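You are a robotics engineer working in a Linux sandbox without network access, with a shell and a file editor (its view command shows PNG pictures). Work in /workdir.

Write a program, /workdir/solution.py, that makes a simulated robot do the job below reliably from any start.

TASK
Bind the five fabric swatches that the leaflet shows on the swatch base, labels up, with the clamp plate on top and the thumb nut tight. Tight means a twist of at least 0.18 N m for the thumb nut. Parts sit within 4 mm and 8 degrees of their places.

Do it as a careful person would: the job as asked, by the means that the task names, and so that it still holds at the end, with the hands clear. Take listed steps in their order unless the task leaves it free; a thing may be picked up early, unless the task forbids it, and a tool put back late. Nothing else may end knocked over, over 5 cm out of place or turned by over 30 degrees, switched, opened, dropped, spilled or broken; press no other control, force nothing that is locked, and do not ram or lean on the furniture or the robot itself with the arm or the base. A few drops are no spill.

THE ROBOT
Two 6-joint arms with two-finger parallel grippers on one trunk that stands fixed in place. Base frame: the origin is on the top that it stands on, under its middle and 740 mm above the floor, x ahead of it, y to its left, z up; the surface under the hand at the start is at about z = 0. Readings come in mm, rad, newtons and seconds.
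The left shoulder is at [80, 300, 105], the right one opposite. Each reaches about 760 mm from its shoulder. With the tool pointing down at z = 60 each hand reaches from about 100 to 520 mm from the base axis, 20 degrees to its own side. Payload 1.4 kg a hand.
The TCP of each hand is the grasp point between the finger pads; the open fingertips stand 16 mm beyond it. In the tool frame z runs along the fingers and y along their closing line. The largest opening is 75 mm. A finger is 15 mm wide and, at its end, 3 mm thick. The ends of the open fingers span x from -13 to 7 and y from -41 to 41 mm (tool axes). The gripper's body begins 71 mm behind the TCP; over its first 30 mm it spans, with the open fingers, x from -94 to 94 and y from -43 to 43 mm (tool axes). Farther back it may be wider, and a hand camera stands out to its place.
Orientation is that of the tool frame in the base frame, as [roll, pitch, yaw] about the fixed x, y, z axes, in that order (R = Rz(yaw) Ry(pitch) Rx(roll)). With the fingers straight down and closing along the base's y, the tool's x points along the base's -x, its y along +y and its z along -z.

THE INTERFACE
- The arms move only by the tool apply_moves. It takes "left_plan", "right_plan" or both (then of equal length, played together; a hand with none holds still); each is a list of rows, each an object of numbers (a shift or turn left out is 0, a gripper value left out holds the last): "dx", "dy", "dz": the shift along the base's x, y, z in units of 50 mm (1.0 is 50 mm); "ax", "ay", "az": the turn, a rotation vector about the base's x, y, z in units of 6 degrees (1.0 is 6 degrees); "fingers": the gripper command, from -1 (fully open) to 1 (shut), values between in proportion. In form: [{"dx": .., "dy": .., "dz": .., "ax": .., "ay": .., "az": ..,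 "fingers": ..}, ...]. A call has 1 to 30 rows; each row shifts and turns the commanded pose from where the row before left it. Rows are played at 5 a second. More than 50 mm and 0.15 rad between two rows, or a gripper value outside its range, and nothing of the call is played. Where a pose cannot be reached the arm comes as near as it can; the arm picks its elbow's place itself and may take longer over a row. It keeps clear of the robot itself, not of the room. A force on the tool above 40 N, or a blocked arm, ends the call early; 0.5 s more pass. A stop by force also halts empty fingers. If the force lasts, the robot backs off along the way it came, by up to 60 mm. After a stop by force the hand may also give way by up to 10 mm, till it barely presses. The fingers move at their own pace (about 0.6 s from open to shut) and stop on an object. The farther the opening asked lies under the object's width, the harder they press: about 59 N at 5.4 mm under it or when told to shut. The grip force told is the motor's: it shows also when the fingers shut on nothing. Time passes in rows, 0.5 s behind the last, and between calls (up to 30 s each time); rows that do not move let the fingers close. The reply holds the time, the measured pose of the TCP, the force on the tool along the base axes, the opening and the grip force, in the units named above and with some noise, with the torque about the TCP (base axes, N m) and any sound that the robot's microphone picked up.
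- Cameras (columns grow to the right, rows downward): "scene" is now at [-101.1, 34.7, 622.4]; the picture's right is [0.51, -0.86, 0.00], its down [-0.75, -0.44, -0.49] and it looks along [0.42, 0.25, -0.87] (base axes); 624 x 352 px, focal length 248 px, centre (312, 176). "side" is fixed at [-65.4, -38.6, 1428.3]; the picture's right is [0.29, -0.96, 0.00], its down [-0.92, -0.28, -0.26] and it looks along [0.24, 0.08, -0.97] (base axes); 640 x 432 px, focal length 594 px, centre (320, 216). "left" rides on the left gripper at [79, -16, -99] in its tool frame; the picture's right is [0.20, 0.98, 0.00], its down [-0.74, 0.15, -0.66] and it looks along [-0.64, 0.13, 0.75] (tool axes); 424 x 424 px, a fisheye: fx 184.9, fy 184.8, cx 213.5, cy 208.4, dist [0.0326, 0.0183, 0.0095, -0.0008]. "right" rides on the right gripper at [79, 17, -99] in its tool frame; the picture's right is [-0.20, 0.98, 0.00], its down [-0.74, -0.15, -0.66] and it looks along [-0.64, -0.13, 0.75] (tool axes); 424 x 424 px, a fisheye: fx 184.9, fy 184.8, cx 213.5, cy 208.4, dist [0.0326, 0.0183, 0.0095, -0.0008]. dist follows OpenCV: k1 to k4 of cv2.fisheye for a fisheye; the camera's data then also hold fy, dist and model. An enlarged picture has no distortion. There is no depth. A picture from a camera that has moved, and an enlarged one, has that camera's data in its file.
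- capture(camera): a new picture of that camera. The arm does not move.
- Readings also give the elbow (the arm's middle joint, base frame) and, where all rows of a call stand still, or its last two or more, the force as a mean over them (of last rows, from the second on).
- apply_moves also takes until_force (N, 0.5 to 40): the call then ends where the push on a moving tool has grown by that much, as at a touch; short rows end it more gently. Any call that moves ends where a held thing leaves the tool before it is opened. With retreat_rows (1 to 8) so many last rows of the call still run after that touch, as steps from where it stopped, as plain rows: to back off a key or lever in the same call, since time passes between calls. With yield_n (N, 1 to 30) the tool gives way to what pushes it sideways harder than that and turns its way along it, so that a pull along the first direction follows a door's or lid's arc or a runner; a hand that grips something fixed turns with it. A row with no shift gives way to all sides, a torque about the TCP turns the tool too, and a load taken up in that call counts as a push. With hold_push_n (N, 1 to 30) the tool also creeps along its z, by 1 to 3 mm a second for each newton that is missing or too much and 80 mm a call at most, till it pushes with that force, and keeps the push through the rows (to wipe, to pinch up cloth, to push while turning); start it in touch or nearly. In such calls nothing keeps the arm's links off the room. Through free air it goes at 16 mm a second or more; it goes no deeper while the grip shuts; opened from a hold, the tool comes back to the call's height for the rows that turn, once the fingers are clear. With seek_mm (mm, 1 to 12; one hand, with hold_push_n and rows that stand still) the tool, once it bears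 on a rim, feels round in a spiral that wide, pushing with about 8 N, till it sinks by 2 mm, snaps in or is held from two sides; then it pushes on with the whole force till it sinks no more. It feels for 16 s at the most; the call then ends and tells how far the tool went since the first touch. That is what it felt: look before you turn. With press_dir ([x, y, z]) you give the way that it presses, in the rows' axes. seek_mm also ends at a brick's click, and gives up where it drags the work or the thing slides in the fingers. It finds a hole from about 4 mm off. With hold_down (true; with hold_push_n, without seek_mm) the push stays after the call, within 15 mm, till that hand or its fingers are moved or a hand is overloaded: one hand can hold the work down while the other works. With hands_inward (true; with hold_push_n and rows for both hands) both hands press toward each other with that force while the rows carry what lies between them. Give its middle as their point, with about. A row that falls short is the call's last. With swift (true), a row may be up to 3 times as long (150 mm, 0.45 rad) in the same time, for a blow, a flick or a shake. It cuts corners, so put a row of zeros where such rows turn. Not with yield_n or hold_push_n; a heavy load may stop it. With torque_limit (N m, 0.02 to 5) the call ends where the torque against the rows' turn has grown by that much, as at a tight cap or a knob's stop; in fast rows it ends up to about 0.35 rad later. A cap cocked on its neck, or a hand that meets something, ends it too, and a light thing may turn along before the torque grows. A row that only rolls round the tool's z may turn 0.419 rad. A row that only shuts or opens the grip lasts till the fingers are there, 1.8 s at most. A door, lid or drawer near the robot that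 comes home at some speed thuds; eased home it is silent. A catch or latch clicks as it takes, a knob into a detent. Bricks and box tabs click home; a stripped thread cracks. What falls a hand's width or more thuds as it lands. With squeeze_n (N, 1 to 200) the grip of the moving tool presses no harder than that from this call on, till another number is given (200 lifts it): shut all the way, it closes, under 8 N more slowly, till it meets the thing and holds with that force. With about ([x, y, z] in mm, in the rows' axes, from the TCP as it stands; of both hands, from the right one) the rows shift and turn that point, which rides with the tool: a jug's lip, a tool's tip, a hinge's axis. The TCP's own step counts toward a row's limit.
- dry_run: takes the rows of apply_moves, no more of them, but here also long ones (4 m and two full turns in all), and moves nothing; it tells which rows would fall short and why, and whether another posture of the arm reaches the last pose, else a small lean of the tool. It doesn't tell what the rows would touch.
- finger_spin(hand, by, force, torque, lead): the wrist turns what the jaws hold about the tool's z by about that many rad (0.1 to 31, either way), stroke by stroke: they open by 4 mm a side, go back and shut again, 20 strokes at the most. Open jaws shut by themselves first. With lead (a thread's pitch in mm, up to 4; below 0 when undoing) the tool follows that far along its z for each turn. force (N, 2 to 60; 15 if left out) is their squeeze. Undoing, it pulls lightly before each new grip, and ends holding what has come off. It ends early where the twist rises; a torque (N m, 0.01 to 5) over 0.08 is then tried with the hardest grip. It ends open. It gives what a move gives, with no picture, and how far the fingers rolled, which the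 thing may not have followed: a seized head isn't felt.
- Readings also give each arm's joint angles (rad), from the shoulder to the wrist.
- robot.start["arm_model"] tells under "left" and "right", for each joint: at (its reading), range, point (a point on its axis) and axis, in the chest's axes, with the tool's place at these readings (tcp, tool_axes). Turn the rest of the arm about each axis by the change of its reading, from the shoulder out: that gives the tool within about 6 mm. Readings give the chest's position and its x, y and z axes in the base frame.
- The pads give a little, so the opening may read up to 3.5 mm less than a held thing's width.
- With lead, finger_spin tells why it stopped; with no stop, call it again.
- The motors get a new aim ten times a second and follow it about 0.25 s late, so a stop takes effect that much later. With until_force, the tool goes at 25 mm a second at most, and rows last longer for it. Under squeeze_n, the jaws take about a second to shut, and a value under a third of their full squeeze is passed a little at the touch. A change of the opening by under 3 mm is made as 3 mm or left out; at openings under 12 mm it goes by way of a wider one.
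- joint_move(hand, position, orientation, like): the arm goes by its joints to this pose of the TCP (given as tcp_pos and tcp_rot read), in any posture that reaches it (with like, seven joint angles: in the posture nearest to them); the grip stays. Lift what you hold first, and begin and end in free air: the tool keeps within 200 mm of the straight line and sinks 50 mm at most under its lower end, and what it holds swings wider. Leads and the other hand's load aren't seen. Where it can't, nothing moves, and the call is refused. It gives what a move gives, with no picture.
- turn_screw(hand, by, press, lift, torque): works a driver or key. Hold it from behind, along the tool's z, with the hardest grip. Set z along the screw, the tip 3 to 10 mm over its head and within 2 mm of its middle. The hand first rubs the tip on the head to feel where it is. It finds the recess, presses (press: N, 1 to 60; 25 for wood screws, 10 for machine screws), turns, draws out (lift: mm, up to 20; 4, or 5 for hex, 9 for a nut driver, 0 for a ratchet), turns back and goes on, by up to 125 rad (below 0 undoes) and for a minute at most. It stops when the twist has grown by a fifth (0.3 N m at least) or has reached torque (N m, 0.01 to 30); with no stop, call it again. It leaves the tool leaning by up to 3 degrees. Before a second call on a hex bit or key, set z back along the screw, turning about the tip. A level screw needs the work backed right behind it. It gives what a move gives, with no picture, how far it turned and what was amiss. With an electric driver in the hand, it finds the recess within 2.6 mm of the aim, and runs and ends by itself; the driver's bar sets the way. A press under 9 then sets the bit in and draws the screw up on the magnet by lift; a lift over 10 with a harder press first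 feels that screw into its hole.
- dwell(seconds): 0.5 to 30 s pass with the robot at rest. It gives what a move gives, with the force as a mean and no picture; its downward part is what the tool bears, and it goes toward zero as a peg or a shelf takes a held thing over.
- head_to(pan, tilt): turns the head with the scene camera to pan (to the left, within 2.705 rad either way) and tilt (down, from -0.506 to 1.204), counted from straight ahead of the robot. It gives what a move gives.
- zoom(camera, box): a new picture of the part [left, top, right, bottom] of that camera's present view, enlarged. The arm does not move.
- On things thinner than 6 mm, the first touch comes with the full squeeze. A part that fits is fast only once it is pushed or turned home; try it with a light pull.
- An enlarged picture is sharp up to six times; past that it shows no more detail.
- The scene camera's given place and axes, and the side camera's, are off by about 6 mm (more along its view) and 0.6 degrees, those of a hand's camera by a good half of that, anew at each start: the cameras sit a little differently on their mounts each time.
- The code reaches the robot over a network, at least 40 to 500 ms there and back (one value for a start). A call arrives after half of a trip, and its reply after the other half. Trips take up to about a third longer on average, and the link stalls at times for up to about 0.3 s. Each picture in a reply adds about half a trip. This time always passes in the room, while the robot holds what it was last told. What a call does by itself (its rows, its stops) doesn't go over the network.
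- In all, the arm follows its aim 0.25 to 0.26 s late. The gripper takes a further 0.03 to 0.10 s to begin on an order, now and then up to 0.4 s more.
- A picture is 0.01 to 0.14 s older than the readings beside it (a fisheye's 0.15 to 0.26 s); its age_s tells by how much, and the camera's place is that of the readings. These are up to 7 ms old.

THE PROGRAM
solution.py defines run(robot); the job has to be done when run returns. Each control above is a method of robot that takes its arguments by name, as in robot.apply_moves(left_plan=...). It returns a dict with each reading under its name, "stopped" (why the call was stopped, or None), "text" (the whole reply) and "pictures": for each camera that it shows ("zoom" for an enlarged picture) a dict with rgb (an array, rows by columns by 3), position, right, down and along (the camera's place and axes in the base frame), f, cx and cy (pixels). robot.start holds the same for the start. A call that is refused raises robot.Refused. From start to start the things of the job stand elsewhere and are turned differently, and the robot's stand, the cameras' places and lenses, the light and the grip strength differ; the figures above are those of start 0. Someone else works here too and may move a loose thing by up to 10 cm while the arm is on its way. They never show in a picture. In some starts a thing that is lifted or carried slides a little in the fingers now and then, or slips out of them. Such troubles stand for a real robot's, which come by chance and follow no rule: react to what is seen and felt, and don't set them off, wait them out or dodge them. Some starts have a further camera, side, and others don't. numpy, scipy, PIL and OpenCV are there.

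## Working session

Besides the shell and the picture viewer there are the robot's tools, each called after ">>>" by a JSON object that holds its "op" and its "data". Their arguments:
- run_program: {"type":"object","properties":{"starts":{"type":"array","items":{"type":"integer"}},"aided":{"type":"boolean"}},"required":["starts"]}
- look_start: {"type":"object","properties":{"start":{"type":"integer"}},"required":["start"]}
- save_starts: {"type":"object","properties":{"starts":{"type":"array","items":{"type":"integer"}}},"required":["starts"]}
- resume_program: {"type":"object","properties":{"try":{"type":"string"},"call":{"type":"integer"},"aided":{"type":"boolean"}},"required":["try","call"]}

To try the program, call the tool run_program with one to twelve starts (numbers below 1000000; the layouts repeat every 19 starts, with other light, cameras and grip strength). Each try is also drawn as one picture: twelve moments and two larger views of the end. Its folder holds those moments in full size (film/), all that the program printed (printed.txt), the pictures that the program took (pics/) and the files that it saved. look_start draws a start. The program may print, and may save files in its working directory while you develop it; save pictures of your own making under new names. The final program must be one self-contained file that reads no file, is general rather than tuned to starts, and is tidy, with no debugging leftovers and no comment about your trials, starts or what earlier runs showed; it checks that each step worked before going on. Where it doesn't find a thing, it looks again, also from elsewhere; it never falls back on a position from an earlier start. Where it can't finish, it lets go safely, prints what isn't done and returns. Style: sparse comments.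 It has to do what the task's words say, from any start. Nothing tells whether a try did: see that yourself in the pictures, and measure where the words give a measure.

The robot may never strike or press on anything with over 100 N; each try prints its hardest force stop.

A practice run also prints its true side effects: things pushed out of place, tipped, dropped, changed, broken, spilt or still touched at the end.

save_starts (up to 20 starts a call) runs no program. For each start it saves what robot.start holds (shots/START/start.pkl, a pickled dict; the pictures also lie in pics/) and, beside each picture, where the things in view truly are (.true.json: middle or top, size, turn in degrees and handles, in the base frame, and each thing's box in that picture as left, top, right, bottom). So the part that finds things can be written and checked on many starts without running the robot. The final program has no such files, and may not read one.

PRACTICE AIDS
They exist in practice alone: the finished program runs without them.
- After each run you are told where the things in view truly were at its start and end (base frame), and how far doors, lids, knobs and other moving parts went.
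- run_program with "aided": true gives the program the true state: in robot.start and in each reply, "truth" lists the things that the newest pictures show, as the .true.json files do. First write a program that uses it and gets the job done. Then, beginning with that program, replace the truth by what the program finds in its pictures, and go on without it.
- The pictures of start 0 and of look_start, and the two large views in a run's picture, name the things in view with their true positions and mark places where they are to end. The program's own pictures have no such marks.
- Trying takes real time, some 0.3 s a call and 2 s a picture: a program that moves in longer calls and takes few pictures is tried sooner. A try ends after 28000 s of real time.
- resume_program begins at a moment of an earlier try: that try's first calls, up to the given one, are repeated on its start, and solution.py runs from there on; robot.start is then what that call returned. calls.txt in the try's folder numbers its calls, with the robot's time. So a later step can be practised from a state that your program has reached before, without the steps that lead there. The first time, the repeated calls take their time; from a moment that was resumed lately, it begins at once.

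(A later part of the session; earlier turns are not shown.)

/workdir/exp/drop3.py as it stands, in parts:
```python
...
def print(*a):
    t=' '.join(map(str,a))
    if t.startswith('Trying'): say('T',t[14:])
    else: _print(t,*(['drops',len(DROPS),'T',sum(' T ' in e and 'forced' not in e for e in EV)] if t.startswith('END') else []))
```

View /workdir/runs/047_start64/film.png

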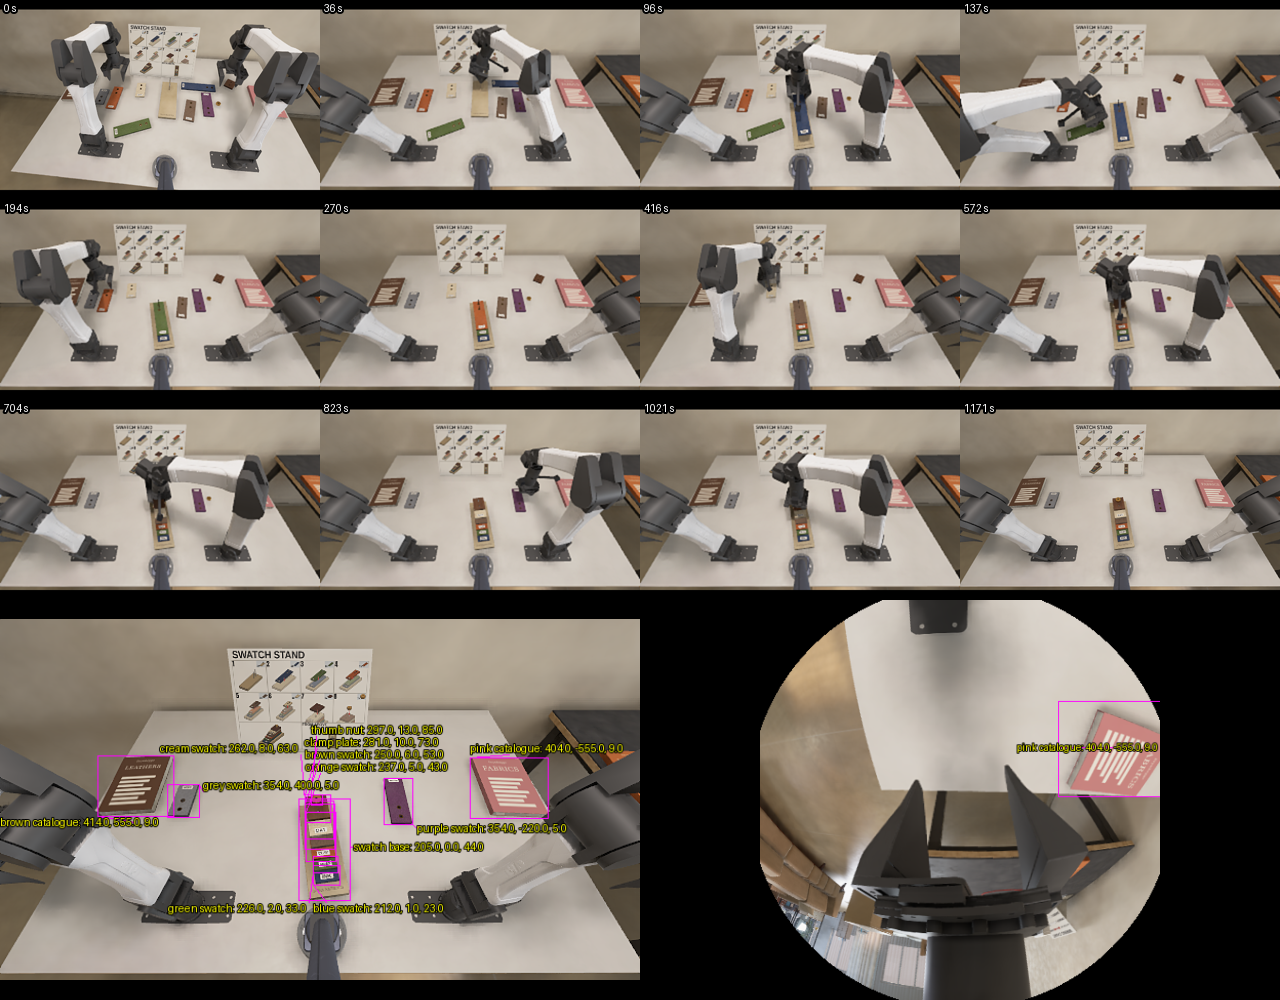

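>>> {"op": "run_program", "data": {"starts": [74,75,76,77,78,79,80,81,82,83,84,85]}}

```text
start 74: the program ran to its end; ended at 1042 s after 726 calls; force stops 0; side effects: none; picture: runs/048_start74/film.png
truly, at the start (base frame, mm): swatch base middle [401.0, -23.0, 44.0], turned 97.0 degrees; blue swatch middle [309.0, -298.0, 5.0], turned 92.0 degrees; green swatch middle [140.0, 60.0, 5.0], turned 171.0 degrees; orange swatch middle [268.0, 286.0, 5.0], turned -80.0 degrees; brown swatch middle [489.0, -247.0, 5.0], turned -170.0 degrees; cream swatch middle [368.0, 154.0, 5.0], turned 89.0 degrees; clamp plate middle [458.0, -405.0, 5.0], turned 123.0 degrees; thumb nut middle [181.0, -438.0, 7.0], turned -138.0 degrees; purple swatch middle [354.0, -220.0, 5.0], turned 90.0 degrees; grey swatch middle [354.0, 400.0, 5.0], turned 90.0 degrees; brown catalogue middle [414.0, 555.0, 9.0], turned -86.0 degrees; pink catalogue middle [404.0, -555.0, 9.0], turned -93.0 degrees; leaflet middle [666.0, 7.0, 133.0], turned -92.0 degrees
truly, at the end (base frame, mm): swatch base middle [398.0, -22.0, 44.0], turned 97.0 degrees; blue swatch middle [391.0, -23.0, 23.0], turned 97.0 degrees; green swatch middle [379.0, -23.0, 33.0], turned 97.0 degrees; orange swatch middle [366.0, -26.0, 43.0], turned 97.0 degrees; brown swatch middle [354.0, -27.0, 53.0], turned 97.0 degrees; cream swatch middle [342.0, -28.0, 63.0], turned 97.0 degrees; clamp plate middle [321.0, -31.0, 73.0], turned 97.0 degrees; thumb nut middle [306.0, -33.0, 85.0], turned 157.0 degrees; grey swatch middle [354.0, 400.0, 5.0], turned 90.0 degrees; brown catalogue middle [414.0, 555.0, 9.0], turned -86.0 degrees; pink catalogue middle [404.0, -555.0, 9.0], turned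 -93.0 degrees; purple swatch middle [354.0, -220.0, 5.0], turned 90.0 degrees
Trying again: the green part has been moved.
Trying again: stopped in row 18 (right hand): the held thing left the tool; the commanded pose is now the measured one.
Done: the swatches are bound and the nut is tight.

start 75: the program ran to its end; ended at 1415 s after 948 calls; force stops 0; side effects: none; picture: runs/048_start75/film.png
truly, at the start (base frame, mm): swatch base middle [282.0, 145.0, 44.0], turned -82.0 degrees; blue swatch middle [466.0, -196.0, 5.0], turned 93.0 degrees; green swatch middle [279.0, 294.0, 5.0], turned 91.0 degrees; orange swatch middle [428.0, 459.0, 5.0], turned 89.0 degrees; brown swatch middle [345.0, 20.0, 5.0], turned -98.0 degrees; cream swatch middle [275.0, 407.0, 5.0], turned -89.0 degrees; clamp plate middle [38.0, -121.0, 5.0], turned -26.0 degrees; thumb nut middle [310.0, -243.0, 7.0], turned 82.0 degrees; pink catalogue middle [354.0, -405.0, 9.0], turned -93.0 degrees; leaflet middle [552.0, 135.0, 133.0], turned -88.0 degrees; purple swatch middle [304.0, -70.0, 5.0], turned 90.0 degrees; grey swatch middle [304.0, 550.0, 5.0], turned 90.0 degrees; brown catalogue middle [364.0, 705.0, 9.0], turned -86.0 degrees
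truly, at the end (base frame, mm): swatch base middle [282.0, 145.0, 44.0], turned -82.0 degrees; blue swatch middle [289.0, 146.0, 23.0], turned -81.0 degrees; green swatch middle [302.0, 148.0, 33.0], turned -82.0 degrees; orange swatch middle [314.0, 150.0, 43.0], turned -82.0 degrees; brown swatch middle [327.0, 152.0, 53.0], turned -82.0 degrees; cream swatch middle [340.0, 153.0, 63.0], turned -82.0 degrees; clamp plate middle [360.0, 156.0, 73.0], turned 98.0 degrees; thumb nut middle [374.0, 158.0, 85.0], turned -45.0 degrees; grey swatch middle [304.0, 550.0, 5.0], turned 90.0 degrees; pink catalogue middle [354.0, -405.0, 9.0], turned -93.0 degrees; brown catalogue middle [364.0, 705.0, 9.0], turned -86.0 degrees
Trying again: the orange part has been moved.
Done: the swatches are bound and the nut is tight.

start 76: the program ran to its end; ended at 906 s after 838 calls; force stops 0; side effects: none; picture: runs/048_start76/film.png
truly, at the start (base frame, mm): swatch base middle [400.0, 224.0, 44.0], turned -89.0 degrees; blue swatch middle [400.0, -116.0, 5.0], turned -95.0 degrees; green swatch middle [366.0, 333.0, 5.0], turned 92.0 degrees; orange swatch middle [348.0, 511.0, 5.0], turned -89.0 degrees; brown swatch middle [304.0, 94.0, 5.0], turned 64.0 degrees; cream swatch middle [372.0, 436.0, 5.0], turned 86.0 degrees; clamp plate middle [200.0, -188.0, 5.0], turned -13.0 degrees; thumb nut middle [90.0, 135.0, 7.0], turned 74.0 degrees; pink catalogue middle [404.0, -355.0, 9.0], turned -93.0 degrees; leaflet middle [650.0, 277.0, 133.0], turned -90.0 degrees; purple swatch middle [354.0, -20.0, 5.0], turned 90.0 degrees; grey swatch middle [354.0, 600.0, 5.0], turned 90.0 degrees
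truly, at the end (base frame, mm): swatch base middle [333.0, 226.0, 44.0], turned -90.0 degrees; blue swatch middle [341.0, 226.0, 23.0], turned -90.0 degrees; green swatch middle [352.0, 227.0, 33.0], turned -90.0 degrees; orange swatch middle [366.0, 225.0, 43.0], turned -89.0 degrees; brown swatch middle [378.0, 225.0, 53.0], turned -89.0 degrees; cream swatch middle [391.0, 226.0, 63.0], turned -89.0 degrees; clamp plate middle [411.0, 226.0, 73.0], turned 90.0 degrees; thumb nut middle [425.0, 226.0, 85.0], turned -137.0 degrees; grey swatch middle [354.0, 600.0, 5.0], turned 90.0 degrees; pink catalogue middle [404.0, -355.0, 9.0], turned -93.0 degrees; brown catalogue middle [414.0, 755.0, 9.0], turned -86.0 degrees
Done: the swatches are bound and the nut is tight.

start 77: the program ran to its end; ended at 1162 s after 815 calls; force stops 0; side effects: none; picture: runs/048_start77/film.png
truly, at the start (base frame, mm): swatch base middle [392.0, 166.0, 44.0], turned -98.0 degrees; blue swatch middle [330.0, -156.0, 5.0], turned -91.0 degrees; green swatch middle [345.0, 281.0, 5.0], turned 85.0 degrees; orange swatch middle [322.0, 467.0, 5.0], turned -84.0 degrees; brown swatch middle [311.0, 39.0, 5.0], turned 75.0 degrees; cream swatch middle [334.0, 368.0, 5.0], turned -94.0 degrees; clamp plate middle [363.0, -270.0, 5.0], turned 83.0 degrees; thumb nut middle [217.0, -285.0, 7.0], turned -3.0 degrees; pink catalogue middle [404.0, -405.0, 9.0], turned -93.0 degrees; purple swatch middle [354.0, -70.0, 5.0], turned 90.0 degrees; grey swatch middle [354.0, 550.0, 5.0], turned 90.0 degrees; leaflet middle [665.0, 166.0, 133.0], turned -91.0 degrees; brown catalogue middle [414.0, 705.0, 9.0], turned -86.0 degrees
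truly, at the end (base frame, mm): swatch base middle [324.0, 170.0, 44.0], turned -101.0 degrees; blue swatch middle [331.0, 168.0, 23.0], turned -101.0 degrees; green swatch middle [344.0, 167.0, 33.0], turned -102.0 degrees; orange swatch middle [356.0, 163.0, 43.0], turned -101.0 degrees; brown swatch middle [369.0, 162.0, 53.0], turned -102.0 degrees; cream swatch middle [380.0, 159.0, 63.0], turned -102.0 degrees; clamp plate middle [400.0, 155.0, 73.0], turned 79.0 degrees; thumb nut middle [415.0, 153.0, 85.0], turned -43.0 degrees; grey swatch middle [354.0, 550.0, 5.0], turned 90.0 degrees; pink catalogue middle [404.0, -405.0, 9.0], turned -93.0 degrees; brown catalogue middle [414.0, 705.0, 9.0], turned -86.0 degrees
Done: the swatches are bound and the nut is tight.

start 78: the program ran to its end; ended at 842 s after 630 calls; force stops 0; side effects: none; picture: runs/048_start78/film.png
truly, at the start (base frame, mm): swatch base middle [360.0, 34.0, 44.0], turned -93.0 degrees; blue swatch middle [389.0, -299.0, 5.0], turned -93.0 degrees; green swatch middle [275.0, 149.0, 5.0], turned -91.0 degrees; orange swatch middle [405.0, 357.0, 5.0], turned -95.0 degrees; brown swatch middle [363.0, -74.0, 5.0], turned -83.0 degrees; cream swatch middle [279.0, 253.0, 5.0], turned -86.0 degrees; clamp plate middle [104.0, -116.0, 5.0], turned 144.0 degrees; purple swatch middle [354.0, -170.0, 5.0], turned 90.0 degrees; grey swatch middle [354.0, 450.0, 5.0], turned 90.0 degrees; pink catalogue middle [404.0, -505.0, 9.0], turned -93.0 degrees; brown catalogue middle [414.0, 605.0, 9.0], turned -86.0 degrees; leaflet middle [634.0, -22.0, 133.0], turned -81.0 degrees
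truly, at the end (base frame, mm): swatch base middle [232.0, 48.0, 44.0], turned -94.0 degrees; blue swatch middle [238.0, 47.0, 23.0], turned -93.0 degrees; green swatch middle [252.0, 46.0, 33.0], turned -94.0 degrees; orange swatch middle [264.0, 46.0, 43.0], turned -94.0 degrees; brown swatch middle [277.0, 45.0, 53.0], turned -94.0 degrees; cream swatch middle [289.0, 44.0, 63.0], turned -94.0 degrees; clamp plate middle [309.0, 42.0, 73.0], turned -95.0 degrees; thumb nut middle [324.0, 41.0, 85.0], turned 162.0 degrees; grey swatch middle [354.0, 450.0, 5.0], turned 90.0 degrees; pink catalogue middle [404.0, -505.0, 9.0], turned -93.0 degrees; brown catalogue middle [414.0, 605.0, 9.0], turned -86.0 degrees
Trying again: stopped in row 8 (left hand): the held thing left the tool; the commanded pose is now the measured one.
Done: the swatches are bound and the nut is tight.

start 79: the program ran to its end; ended at 1016 s after 679 calls; force stops 0; side effects: none; picture: runs/048_start79/film.png
truly, at the start (base frame, mm): swatch base middle [399.0, 81.0, 44.0], turned -84.0 degrees; blue swatch middle [343.0, -194.0, 5.0], turned -91.0 degrees; green swatch middle [239.0, 209.0, 5.0], turned -74.0 degrees; orange swatch middle [387.0, 424.0, 5.0], turned -92.0 degrees; brown swatch middle [459.0, 200.0, 5.0], turned -101.0 degrees; cream swatch middle [385.0, 326.0, 5.0], turned -84.0 degrees; clamp plate middle [207.0, -334.0, 5.0], turned -70.0 degrees; thumb nut middle [494.0, -174.0, 7.0], turned -40.0 degrees; pink catalogue middle [404.0, -455.0, 9.0], turned -93.0 degrees; purple swatch middle [354.0, -120.0, 5.0], turned 90.0 degrees; grey swatch middle [354.0, 500.0, 5.0], turned 90.0 degrees; leaflet middle [656.0, 140.0, 133.0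], turned -92.0 degrees; brown catalogue middle [414.0, 655.0, 9.0], turned -86.0 degrees
truly, at the end (base frame, mm): swatch base middle [299.0, 91.0, 44.0], turned -81.0 degrees; blue swatch middle [307.0, 92.0, 23.0], turned -81.0 degrees; green swatch middle [319.0, 95.0, 33.0], turned -81.0 degrees; orange swatch middle [330.0, 96.0, 43.0], turned -80.0 degrees; brown swatch middle [343.0, 98.0, 53.0], turned -79.0 degrees; cream swatch middle [356.0, 100.0, 63.0], turned -78.0 degrees; clamp plate middle [376.0, 104.0, 73.0], turned 101.0 degrees; thumb nut middle [390.0, 106.0, 85.0], turned -77.0 degrees; grey swatch middle [354.0, 500.0, 5.0], turned 90.0 degrees; pink catalogue middle [404.0, -455.0, 9.0], turned -93.0 degrees; brown catalogue middle [414.0, 655.0, 9.0], turned -86.0 degrees
Trying again: the blue part is not where it was.
Trying again: stopped in row 8 (right hand): the held thing left the tool; the commanded pose is now the measured one.
Done: the swatches are bound and the nut is tight.

start 80: the program ran to its end; ended at 1031 s after 680 calls; force stops 0; side effects: none; picture: runs/048_start80/film.png
truly, at the start (base frame, mm): swatch base middle [265.0, 152.0, 44.0], turned -94.0 degrees; blue swatch middle [179.0, -141.0, 5.0], turned 14.0 degrees; green swatch middle [469.0, 316.0, 5.0], turned -170.0 degrees; orange swatch middle [372.0, 509.0, 5.0], turned -80.0 degrees; brown swatch middle [461.0, 126.0, 5.0], turned 168.0 degrees; cream swatch middle [306.0, 394.0, 5.0], turned -121.0 degrees; clamp plate middle [488.0, -99.0, 5.0], turned -15.0 degrees; thumb nut middle [218.0, 53.0, 7.0], turned 169.0 degrees; pink catalogue middle [404.0, -355.0, 9.0], turned -93.0 degrees; leaflet middle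 [650.0, 160.0, 133.0], turned -93.0 degrees; purple swatch middle [354.0, -20.0, 5.0], turned 90.0 degrees; grey swatch middle [354.0, 600.0, 5.0], turned 90.0 degrees
truly, at the end (base frame, mm): swatch base middle [265.0, 153.0, 44.0], turned -94.0 degrees; blue swatch middle [272.0, 153.0, 23.0], turned -94.0 degrees; green swatch middle [285.0, 151.0, 33.0], turned -93.0 degrees; orange swatch middle [298.0, 151.0, 43.0], turned -94.0 degrees; brown swatch middle [309.0, 151.0, 53.0], turned -94.0 degrees; cream swatch middle [321.0, 150.0, 63.0], turned -94.0 degrees; clamp plate middle [342.0, 149.0, 73.0], turned 87.0 degrees; thumb nut middle [357.0, 147.0, 85.0], turned -174.0 degrees; grey swatch middle [354.0, 600.0, 5.0], turned 90.0 degrees; pink catalogue middle [404.0, -355.0, 9.0], turned -93.0 degrees; brown catalogue middle [414.0, 755.0, 9.0], turned -86.0 degrees
Trying again: stopped in row 6 (left hand): the held thing left the tool; the commanded pose is now the measured one.
Done: the swatches are bound and the nut is tight.

start 81: the program ran to its end; ended at 991 s after 967 calls; force stops 0; side effects: none; picture: runs/048_start81/film.png
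truly, at the start (base frame, mm): swatch base middle [301.0, 189.0, 44.0], turned -89.0 degrees; blue swatch middle [420.0, -140.0, 5.0], turned -78.0 degrees; green swatch middle [364.0, 339.0, 5.0], turned 84.0 degrees; orange swatch middle [392.0, 505.0, 5.0], turned -80.0 degrees; brown swatch middle [103.0, 59.0, 5.0], turned 171.0 degrees; cream swatch middle [354.0, 420.0, 5.0], turned -90.0 degrees; clamp plate middle [241.0, -265.0, 5.0], turned 154.0 degrees; thumb nut middle [198.0, -178.0, 7.0], turned -86.0 degrees; pink catalogue middle [404.0, -355.0, 9.0], turned -93.0 degrees; leaflet middle [620.0, 222.0, 133.0], turned -99.0 degrees; purple swatch middle [354.0, -20.0, 5.0], turned 90.0 degrees; grey swatch middle [354.0, 600.0, 5.0], turned 90.0 degrees
truly, at the end (base frame, mm): swatch base middle [302.0, 187.0, 44.0], turned -90.0 degrees; blue swatch middle [310.0, 187.0, 23.0], turned -89.0 degrees; green swatch middle [322.0, 188.0, 33.0], turned -91.0 degrees; orange swatch middle [334.0, 186.0, 43.0], turned -88.0 degrees; brown swatch middle [348.0, 187.0, 53.0], turned -90.0 degrees; cream swatch middle [360.0, 187.0, 63.0], turned -89.0 degrees; clamp plate middle [379.0, 188.0, 73.0], turned -90.0 degrees; thumb nut middle [395.0, 188.0, 85.0], turned -155.0 degrees; grey swatch middle [354.0, 600.0, 5.0], turned 90.0 degrees; pink catalogue middle [404.0, -355.0, 9.0], turned -93.0 degrees; brown catalogue middle [414.0, 755.0, 9.0], turned -86.0 degrees
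Trying again: the brown part has been moved.
Done: the swatches are bound and the nut is tight.

start 82: the program ran to its end; ended at 1308 s after 746 calls; force stops 0; side effects: none; picture: runs/048_start82/film.png
truly, at the start (base frame, mm): swatch base middle [319.0, 173.0, 44.0], turned -87.0 degrees; blue swatch middle [481.0, -251.0, 5.0], turned -92.0 degrees; green swatch middle [385.0, 286.0, 5.0], turned -98.0 degrees; orange swatch middle [245.0, 473.0, 5.0], turned -91.0 degrees; brown swatch middle [255.0, 15.0, 5.0], turned 95.0 degrees; cream swatch middle [425.0, 396.0, 5.0], turned -97.0 degrees; clamp plate middle [447.0, -43.0, 5.0], turned -54.0 degrees; thumb nut middle [420.0, -125.0, 7.0], turned 9.0 degrees; pink catalogue middle [354.0, -405.0, 9.0], turned -93.0 degrees; leaflet middle [613.0, 146.0, 133.0], turned -89.0 degrees; purple swatch middle [304.0, -70.0, 5.0], turned 90.0 degrees; grey swatch middle [304.0, 550.0, 5.0], turned 90.0 degrees; brown catalogue middle [364.0, 705.0, 9.0], turned -86.0 degrees
truly, at the end (base frame, mm): swatch base middle [320.0, 169.0, 44.0], turned -89.0 degrees; blue swatch middle [328.0, 169.0, 23.0], turned -89.0 degrees; green swatch middle [341.0, 168.0, 33.0], turned -89.0 degrees; orange swatch middle [353.0, 169.0, 43.0], turned -88.0 degrees; brown swatch middle [365.0, 169.0, 53.0], turned -88.0 degrees; cream swatch middle [377.0, 169.0, 63.0], turned -89.0 degrees; clamp plate middle [398.0, 169.0, 73.0], turned 91.0 degrees; thumb nut middle [412.0, 170.0, 85.0], turned 8.0 degrees; grey swatch middle [304.0, 550.0, 5.0], turned 90.0 degrees; pink catalogue middle [354.0, -405.0, 9.0], turned -93.0 degrees; brown catalogue middle [364.0, 705.0, 9.0], turned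 -86.0 degrees
Done: the swatches are bound and the nut is tight.

start 83: the program ran to its end; ended at 836 s after 599 calls; force stops 0; side effects: none; picture: runs/048_start83/film.png
truly, at the start (base frame, mm): swatch base middle [368.0, 3.0, 44.0], turned -91.0 degrees; blue swatch middle [481.0, -178.0, 5.0], turned 179.0 degrees; green swatch middle [174.0, 176.0, 5.0], turned -158.0 degrees; orange swatch middle [354.0, 321.0, 5.0], turned -91.0 degrees; brown swatch middle [304.0, -120.0, 5.0], turned -99.0 degrees; cream swatch middle [425.0, 178.0, 5.0], turned -87.0 degrees; clamp plate middle [525.0, -383.0, 5.0], turned 57.0 degrees; thumb nut middle [361.0, -282.0, 7.0], turned -98.0 degrees; purple swatch middle [354.0, -220.0, 5.0], turned 90.0 degrees; grey swatch middle [354.0, 400.0, 5.0], turned 90.0 degrees; brown catalogue middle [414.0, 555.0, 9.0], turned -86.0 degrees; pink catalogue middle [404.0, -555.0, 9.0], turned -93.0 degrees; leaflet middle [649.0, 62.0, 133.0], turned -91.0 degrees
truly, at the end (base frame, mm): swatch base middle [241.0, 14.0, 44.0], turned -84.0 degrees; blue swatch middle [249.0, 14.0, 23.0], turned -83.0 degrees; green swatch middle [261.0, 16.0, 33.0], turned -83.0 degrees; orange swatch middle [274.0, 16.0, 43.0], turned -82.0 degrees; brown swatch middle [287.0, 18.0, 53.0], turned -83.0 degrees; cream swatch middle [298.0, 19.0, 63.0], turned -83.0 degrees; clamp plate middle [319.0, 22.0, 73.0], turned 97.0 degrees; thumb nut middle [333.0, 24.0, 85.0], turned -163.0 degrees; grey swatch middle [354.0, 400.0, 5.0], turned 90.0 degrees; pink catalogue middle [404.0, -555.0, 9.0], turned -93.0 degrees; brown catalogue middle [414.0, 555.0, 9.0], turned -86.0 degrees; purple swatch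 middle [354.0, -220.0, 5.0], turned 90.0 degrees
Done: the swatches are bound and the nut is tight.

start 84: the program ran to its end; ended at 1111 s after 954 calls; force stops 0; side effects: none; picture: runs/048_start84/film.png
truly, at the start (base frame, mm): swatch base middle [359.0, 145.0, 44.0], turned -80.0 degrees; blue swatch middle [332.0, -166.0, 5.0], turned -94.0 degrees; green swatch middle [292.0, 272.0, 5.0], turned 94.0 degrees; orange swatch middle [255.0, 356.0, 5.0], turned -91.0 degrees; brown swatch middle [315.0, 6.0, 5.0], turned -91.0 degrees; cream swatch middle [413.0, 371.0, 5.0], turned 84.0 degrees; clamp plate middle [278.0, -265.0, 5.0], turned 138.0 degrees; thumb nut middle [108.0, -155.0, 7.0], turned -58.0 degrees; pink catalogue middle [354.0, -405.0, 9.0], turned -93.0 degrees; leaflet middle [616.0, 153.0, 133.0], turned -88.0 degrees; purple swatch middle [304.0, -70.0, 5.0], turned 90.0 degrees; grey swatch middle [304.0, 550.0, 5.0], turned 90.0 degrees; brown catalogue middle [364.0, 705.0, 9.0], turned -86.0 degrees
truly, at the end (base frame, mm): swatch base middle [340.0, 163.0, 44.0], turned -71.0 degrees; blue swatch middle [347.0, 165.0, 23.0], turned -71.0 degrees; green swatch middle [360.0, 170.0, 33.0], turned -71.0 degrees; orange swatch middle [372.0, 173.0, 43.0], turned -70.0 degrees; brown swatch middle [383.0, 178.0, 53.0], turned -71.0 degrees; cream swatch middle [395.0, 182.0, 63.0], turned -71.0 degrees; clamp plate middle [414.0, 188.0, 73.0], turned -71.0 degrees; thumb nut middle [428.0, 193.0, 85.0], turned -7.0 degrees; grey swatch middle [304.0, 550.0, 5.0], turned 90.0 degrees; pink catalogue middle [354.0, -405.0, 9.0], turned -93.0 degrees; brown catalogue middle [364.0, 705.0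, 9.0], turned -86.0 degrees
Trying again: stopped in row 5 (left hand): the held thing left the tool; the commanded pose is now the measured one.
Done: the swatches are bound and the nut is tight.

start 85: the program ran to its end; ended at 1186 s after 865 calls; force stops 0; side effects: none; picture: runs/048_start85/film.png
truly, at the start (base frame, mm): swatch base middle [343.0, -131.0, 44.0], turned -90.0 degrees; blue swatch middle [350.0, -417.0, 5.0], turned -91.0 degrees; green swatch middle [178.0, 39.0, 5.0], turned 9.0 degrees; orange swatch middle [343.0, 217.0, 5.0], turned -87.0 degrees; brown swatch middle [421.0, -240.0, 5.0], turned -90.0 degrees; cream swatch middle [374.0, 70.0, 5.0], turned -15.0 degrees; clamp plate middle [612.0, -404.0, 5.0], turned 50.0 degrees; thumb nut middle [121.0, -372.0, 7.0], turned -153.0 degrees; grey swatch middle [354.0, 300.0, 5.0], turned 90.0 degrees; purple swatch middle [354.0, -320.0, 5.0], turned 90.0 degrees; brown catalogue middle [414.0, 455.0, 9.0], turned -86.0 degrees; leaflet middle [632.0, -27.0, 133.0], turned -97.0 degrees; pink catalogue middle [404.0, -655.0, 9.0], turned -93.0 degrees
truly, at the end (base frame, mm): swatch base middle [298.0, -134.0, 44.0], turned -91.0 degrees; blue swatch middle [306.0, -134.0, 23.0], turned -91.0 degrees; green swatch middle [318.0, -134.0, 33.0], turned -91.0 degrees; orange swatch middle [330.0, -135.0, 43.0], turned -90.0 degrees; brown swatch middle [344.0, -134.0, 53.0], turned -91.0 degrees; cream swatch middle [355.0, -136.0, 63.0], turned -90.0 degrees; clamp plate middle [376.0, -136.0, 73.0], turned 90.0 degrees; thumb nut middle [391.0, -136.0, 85.0], turned 113.0 degrees; brown catalogue middle [414.0, 455.0, 9.0], turned -86.0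 degrees; grey swatch middle [354.0, 300.0, 5.0], turned 90.0 degrees; pink catalogue middle [404.0, -655.0, 9.0], turned -93.0 degrees; purple swatch middle [354.0, -320.0, 5.0], turned 90.0 degrees
Trying again: the arm falls short.
Trying again: the arm falls short.
Done: the swatches are bound and the nut is tight.
```

```bash
cd /workdir; ls runs/048_start74 ; ls runs/048_start74/pics | tail -5; tail -25 runs/048_start74/calls.txt | cut -c1-220
python3 - <<'E'
import glob, cv2, numpy as np, os
tiles=[]
for s in range(74,86):
    fs=sorted(glob.glob(f'runs/048_start{s}/pics/*.png'), key=lambda f:int(os.path.basename(f).split('_')[0]))
    f=fs[-1]; im=cv2.imread(f); print(s,f,im.shape)
    h,w=im.shape[:2]; k=400/max(h,w); im=cv2.resize(im,None,fx=k,fy=k,interpolation=cv2.INTER_AREA)
    t=np.zeros((400,400,3),np.uint8); t[:im.shape[0],:im.shape[1]]=im
    cv2.putText(t,str(s),(5,25),0,0.9,(0,0,255),2); tiles.append(t)
cv2.imwrite('tmp/end048.png',np.vstack([np.hstack(tiles[i:i+4]) for i in (0,4,8)]))
E
```

```text
calls.txt
film
film.png
pics
printed.txt
solution.py
763_zoom.png
774_zoom.json
774_zoom.png
780_zoom.json
780_zoom.png
702 986.2 s apply_moves
703 987.6 s apply_moves
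704 994.4 s apply_moves
705 1000.3 s apply_moves
706 1001.7 s apply_moves
707 1008.6 s apply_moves
708 1011.0 s apply_moves
709 1011.3 s zoom
710 1013.0 s apply_moves
711 1014.0 s apply_moves
712 1015.0 s apply_moves
713 1017.0 s apply_moves
714 1018.9 s apply_moves
715 1020.9 s apply_moves
716 1022.5 s apply_moves
717 1024.2 s apply_moves
718 1025.6 s apply_moves
719 1027.7 s apply_moves
720 1028.0 s zoom
721 1029.8 s dwell
722 1031.6 s apply_moves
723 1033.0 s dwell
724 1039.8 s apply_moves
725 1041.7 s apply_moves
726 1042.0 s zoom
74 runs/048_start74/pics/780_zoom.png (352, 624, 3)
75 runs/048_start75/pics/1010_zoom.png (352, 624, 3)
76 runs/048_start76/pics/892_zoom.png (352, 624, 3)
77 runs/048_start77/pics/874_zoom.png (352, 624, 3)
78 runs/048_start78/pics/684_zoom.png (352, 624, 3)
79 runs/048_start79/pics/734_zoom.png (352, 624, 3)
80 runs/048_start80/pics/737_zoom.png (352, 624, 3)
81 runs/048_start81/pics/1023_zoom.png (352, 624, 3)
82 runs/048_start82/pics/806_zoom.png (352, 624, 3)
83 runs/048_start83/pics/653_zoom.png (352, 624, 3)
84 runs/048_start84/pics/1013_zoom.png (352, 624, 3)
85 runs/048_start85/pics/922_zoom.png (352, 624, 3)
```

View /workdir/tmp/end048.png

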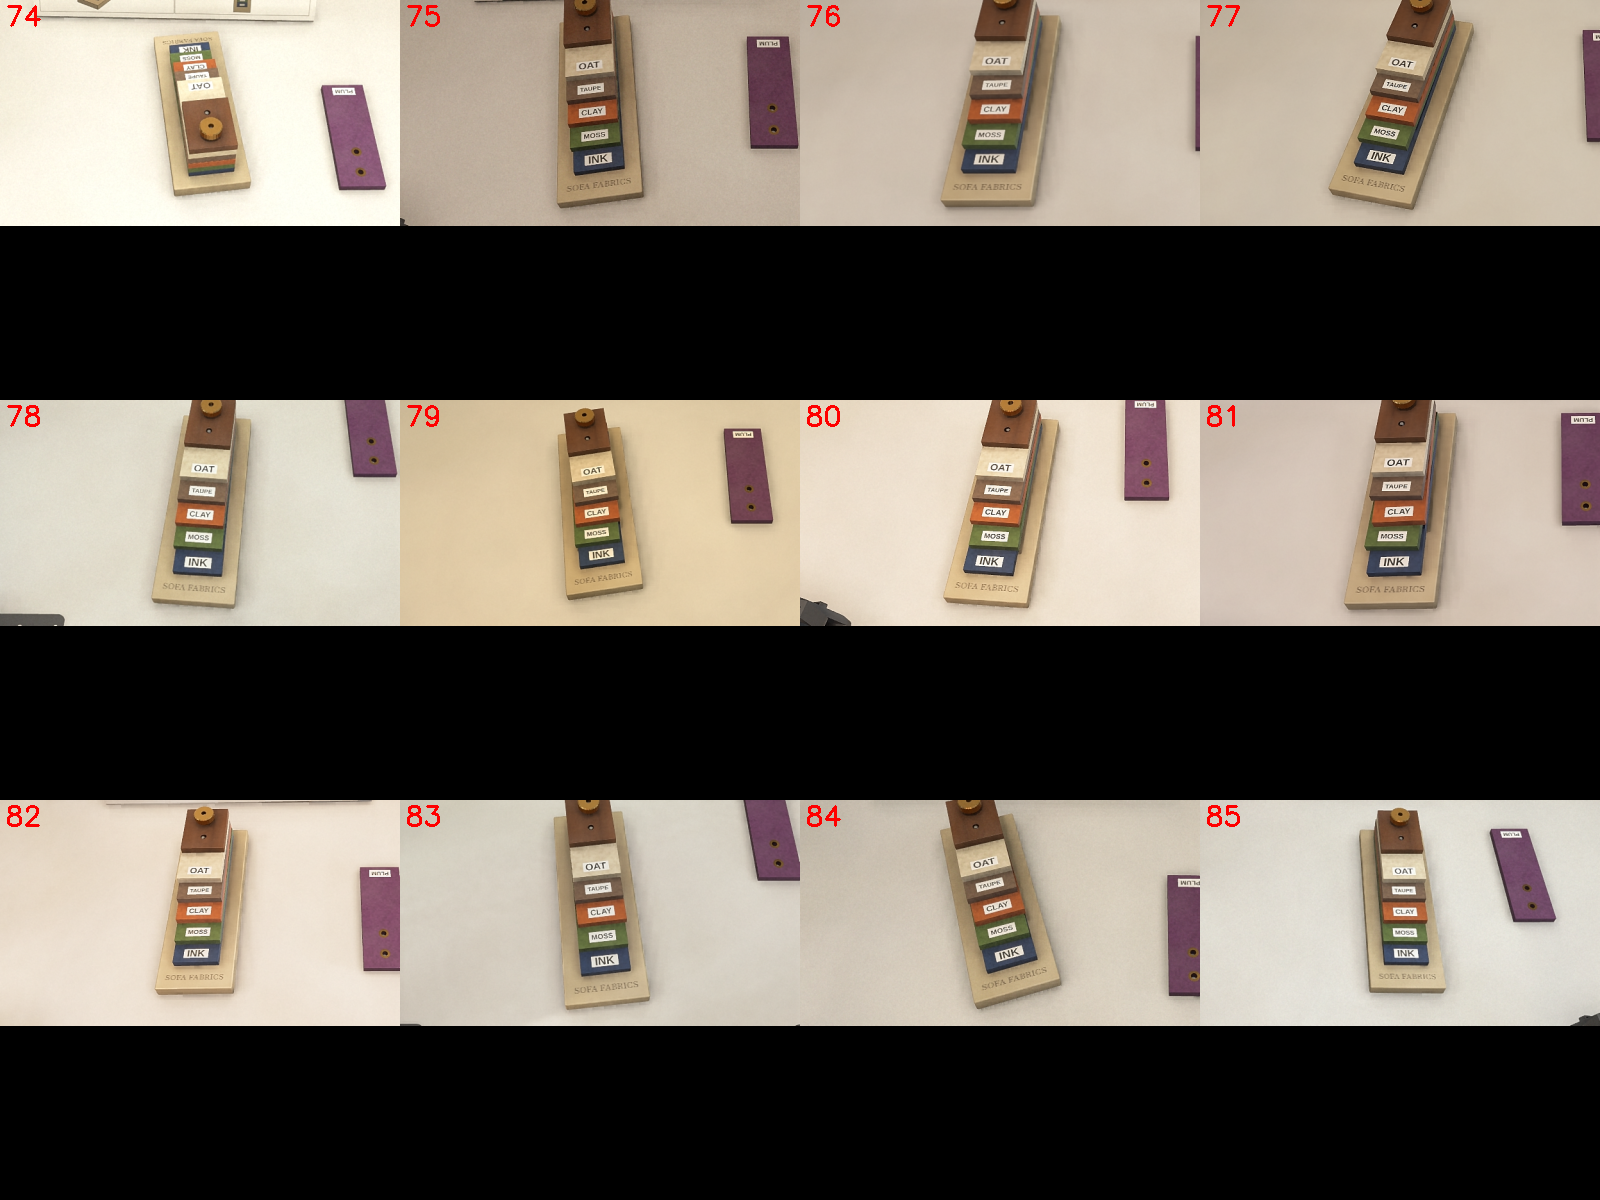

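```bash
cd /workdir; cat exp/hook.py | head -120; cat tools/bd.sh; ls exp
```

```text
# ==== dev hooks
import pickle,time,os,base64,zlib,traceback
np.set_printoptions(precision=2,suppress=True,linewidth=190)
LOG=[];EV=[];ST={'calls':0,'depth':0,'job':None}
def draw(W,view,names):
    im=view.rgb[:,:,::-1].copy();os_=W.outlines(view,[n for n in names if n in W.known() or n in SIDE],W.x)
    for o,(px,n) in zip(os_,W.traces(os_,W.x)):
        e=view.edge_offsets(px,n,o.signs,2.5)
        for p,ee in zip(px,e): cv2.circle(im,tuple(p.round().astype(int)),1,(0,255,0) if abs(ee)<1.6 else (0,0,255),-1)
    return im
def say(*a):
    j=ST['job'];EV.append('%4d %6.1f %s%s'%(ST['calls'],j.body.reply['time_s'] if j else 0,' '*ST['depth'],' '.join(str(x) for x in a)))
def P3(T): return '(%.1f,%.1f,%.1f|%.1f)'%(*T[:3,3],heading(T)/DEG)
def fmt(a): return P3(a) if isinstance(a,np.ndarray) and a.shape==(4,4) else '..' if isinstance(a,np.ndarray) and a.size>6 or isinstance(a,list) and a and not isinstance(a[0],(str,int,float)) else '%.2f'%a if isinstance(a,float) else str(a)
def trace(cls,name,after=None,before=True):
    f=getattr(cls,name)
    def g(self,*a,**k):
        if before: say(name,*map(fmt,a))
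        ST['depth']+=1
        try: r=f(self,*a,**k)
        except Failed as e:
            if not getattr(e,'said',0): say('FAIL',e);e.said=1
            raise
        finally: ST['depth']-=1
        if after: after(self,r,*a,**k)
        return r
    setattr(cls,name,g)
for n in 'search push take put_down shift_base sight lower recover start_nut lose'.split():
    if hasattr(Job,n): trace(Job,n)
def rel(W,n):
    T=inv(W.pose('base'))@W.pose(n);return '%s %s'%(T[:3,3],rotvec(T)/DEG)
trace(Job,'peck',lambda s,r,n,h,*a:say('peck',a[0],n,a[1][:2],'%.1f'%(a[2]/DEG if len(a)>2 else 0),'at',r[0][:2],'sunk %.1f'%r[1],'now',rel(s.world,n),'Fz',s.body.reply[h+'_contact_force'][2]),False)
trace(Body,'steer',lambda s,r,*a:say('steer left',r,'trim',s.trim,'F',s.reply[a[0]+'_contact_force']) if norm(r)>2.5 else None,False)
trace(Job,'centre',lambda s,r,*a:say('centre',r[:2]),False)
trace(Job,'thread_second',lambda s,r,n,h:say('second',r,rel(s.world,n)),False)
trace(Job,'turn',lambda s,r,h,G,a,b,*x,**k:say('turn %.0f %.0f'%(a/DEG,r/DEG),'Tz',s.body.reply[h+'_torque'][2],'w',s.world.width[h],'z %.1f'%s.offset('nut')[2]) if b<a else None,False)
_note=Body.note
def note(s,r):
    _note(s,r)
    for l in r.get('text','').split('\n'):
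        if any(w in l for w in('sound','heard','thud','crack','click','short','reach','near')) and ST['job']: say('SOUND',l[:200])
Body.note=note
trace(Job,'approach',lambda s,r,n,h,G,*a:say('round',(inv(s.world.pose(n)@G)@s.world.tool(h))[:3,3],'F',s.body.reply[h+'_contact_force'],'trim',s.body.trim),False)
trace(Body,'fingers',lambda s,r,h,w,**k:say('fingers',w,'->',r,s.reply[h+'_finger_force']) if w<1 else None,False)
trace(Planner,'route',lambda s,r,h,g:say('route',h,len(r),s.world.tool(h,np.array(r))[:,:3,3].round().tolist()) if len(r)>2 else None,False)
trace(Body,'play',lambda s,r,*a,**k:say('STOP',r) if r else None,False)
def keep(W,views,names,tag):
    for v in views: LOG.append(('%d %s'%(ST['calls'],tag),v.camera,None,cv2.imencode('.jpg',draw(W,v,names),[1,88])[1]))
def _study(s,r,views): say('study',views[0].camera,' '.join(n[:3] if ' ' not in n else n[0]+'B' for n in r),'| lost',*[n for n in THINGS if n not in s.world.holder],*['propped %s %s slope %.0f'%(n,P3(s.world.pose(n)),slope(s.world.pose(n))/DEG) for n in s.world.known() if s.world.propped(n)]);keep(s.world,views,THINGS,'study')
trace(Job,'study',_study,False)
_fit=World.fit
def fit(self,views,names,needed=()):
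    if views[0].camera in SIDE and RAW and (needed or RAW>1): RAWS.append((ST['calls'],{k:v for k,v in views[0].__dict__.items() if k not in('smooth','tensor')},list(names),list(needed),zlib.compress(pickle.dumps(self.__dict__))))
    ST['fit']=(views,names);r=_fit(self,views,names,needed);ST['verdict']=r
    if len(names)>8 and any(not r[n] and self.holder.get(n)!='base' for n in r): say('doubt',[n for n in r if not r[n]])
    return r
World.fit=fit;RAW=1;RAWS=[]
def _inspect(s,r,h,names,pts):
    W=s.world;say('inspect',names,r if r else ST['verdict'],*([rel(W,names[1])] if len(names)>1 else []));keep(W,*ST['fit'],'insp '+names[-1]+('' if r else ' BAD'))
trace(Job,'inspect',_inspect,False)
_confirm=TopView.confirm
def confirm(s,n,poses,*a):
    poses=list(poses);r=_confirm(s,n,poses,*a)
    if len(poses)>2:
        say('confirm',n,len(poses),r,*([P3(s.world.pose(n)),'slope %.0f'%(slope(s.world.pose(n))/DEG)] if r else []))
        if len(s.views)==1: keep(s.world,s.views,[n],'conf %s %s'%(n,'%.0f'%(slope(s.world.pose(n))/DEG) if r else 'BAD'))
    return r
TopView.confirm=confirm
class Counting:
    def __init__(s,r): s.r=r;s.start=r.start;s.Refused=r.Refused
    def __getattr__(s,n):
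        f=getattr(s.r,n)
        def g(**k): ST['calls']+=1;return f(**k)
        return g
def snapshot(j): return pickle.dumps(({k:v for k,v in j.world.__dict__.items()},j.body.aim,{c:{k:(v if k!='rgb' else np.zeros(v.shape,np.uint8)) for k,v in p.items()} for c,p in j.body.whole.items()},{k:v for k,v in j.__dict__.items() if k not in('world','body','planner','troubles')},ST['calls']))
SNAP={}
_step=Job.step
def step(self): SNAP[ST['calls']]=zlib.compress(snapshot(self));say('== step');return _step(self)
Job.step=step
RESUME=None
def run(robot):
    t0=time.time();j=Job(Counting(robot));ST['job']=j
    if RESUME:
        w,j.body.aim,j.body.whole,d,ST['calls']=pickle.loads(zlib.decompress(base64.b64decode(RESUME)));j.world.__dict__.update(w);j.__dict__.update(d);Job.prepare=lambda s:None
    try: (EXPERIMENT(j) if 'EXPERIMENT' in globals() else j.work())
    except SystemExit: pass
    except Exception: say(traceback.format_exc());print(traceback.format_exc()[-200:])
    finally:
        open('events.txt','w').write('\n'.join(EV)+'\n');pickle.dump(LOG,open('log.pkl','wb'));pickle.dump(SNAP,open('snap.pkl','wb'))
        if RAWS: pickle.dump(RAWS,open('raw.pkl','wb'))
        print('END',len(j.world.stack()),'calls',ST['calls'],'pecks',sum(' peck 0' in e for e in EV),sum(' peck 1' in e for e in EV),'real %.0f'%(time.time()-t0),'MB',__import__('resource').getrusage(0).ru_maxrss>>10)
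_reaches=Body.reaches
def reaches(s,h,q):
    r=_reaches(s,h,q);ST['dry']=ST.get('dry',0)+1
    if EV and 'dry ' in EV[-1][:20]: EV[-1]+='+' if r else '-'
    else: say('dry','+' if r else '-')
    return r
Body.reaches=reaches
_print=print;_seen={}
def print(*a):
    t=' '.join(map(str,a));_seen[t]=_seen.get(t,0)+1
    if _seen[t]<3: _print(t)
#!/bin/sh
# bd.sh [exp name|-] [run dir prefix] [call]
cd /workdir; cat src/[a-y]_*.py exp/hook.py > solution.py
if [ -n "$1" ] && [ "$1" != "-" ]; then cat exp/$1.py >> solution.py; fi
if [ -n "$2" ]; then python3 -c "
import pickle,glob,base64
S=pickle.load(open(sorted(glob.glob('runs/*$2*'))[-1]+'/snap.pkl','rb'));print('RESUME=%r'%base64.b64encode(S[$3]))" >> solution.py; fi
python3 -m py_compile solution.py
O1.txt
P1.txt
P2a.txt
P2b.txt
cal1.py
cal2.py
cal3.py
cal4.py
cal5.py
d1.py
d2.py
d3.py
d4.py
d5.py
d6.py
dev.py
drag1.py
drop1.py
drop2.py
drop3.py
e1.py
e2.py
e2b.py
e3.py
hook.py
l1.py
lib0.py
m1.py
n1.py
n2.py
n3.py
n4.py
n5.py
off.py
p1.py
p2.py
p3.py
t1.py
t10.py
t11.py
t12.py
t13.py
t14.py
t15.py
t16.py
t17.py
t2.py
t3.py
t4.py
t5.py
t6.py
t7.py
t8.py
t9.py
w1.py
w2.py
w3.py
w4.py
w5.py
x0.py
x1.py
x2.py
x3.py
x4.py
x5.py
x6.py
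```

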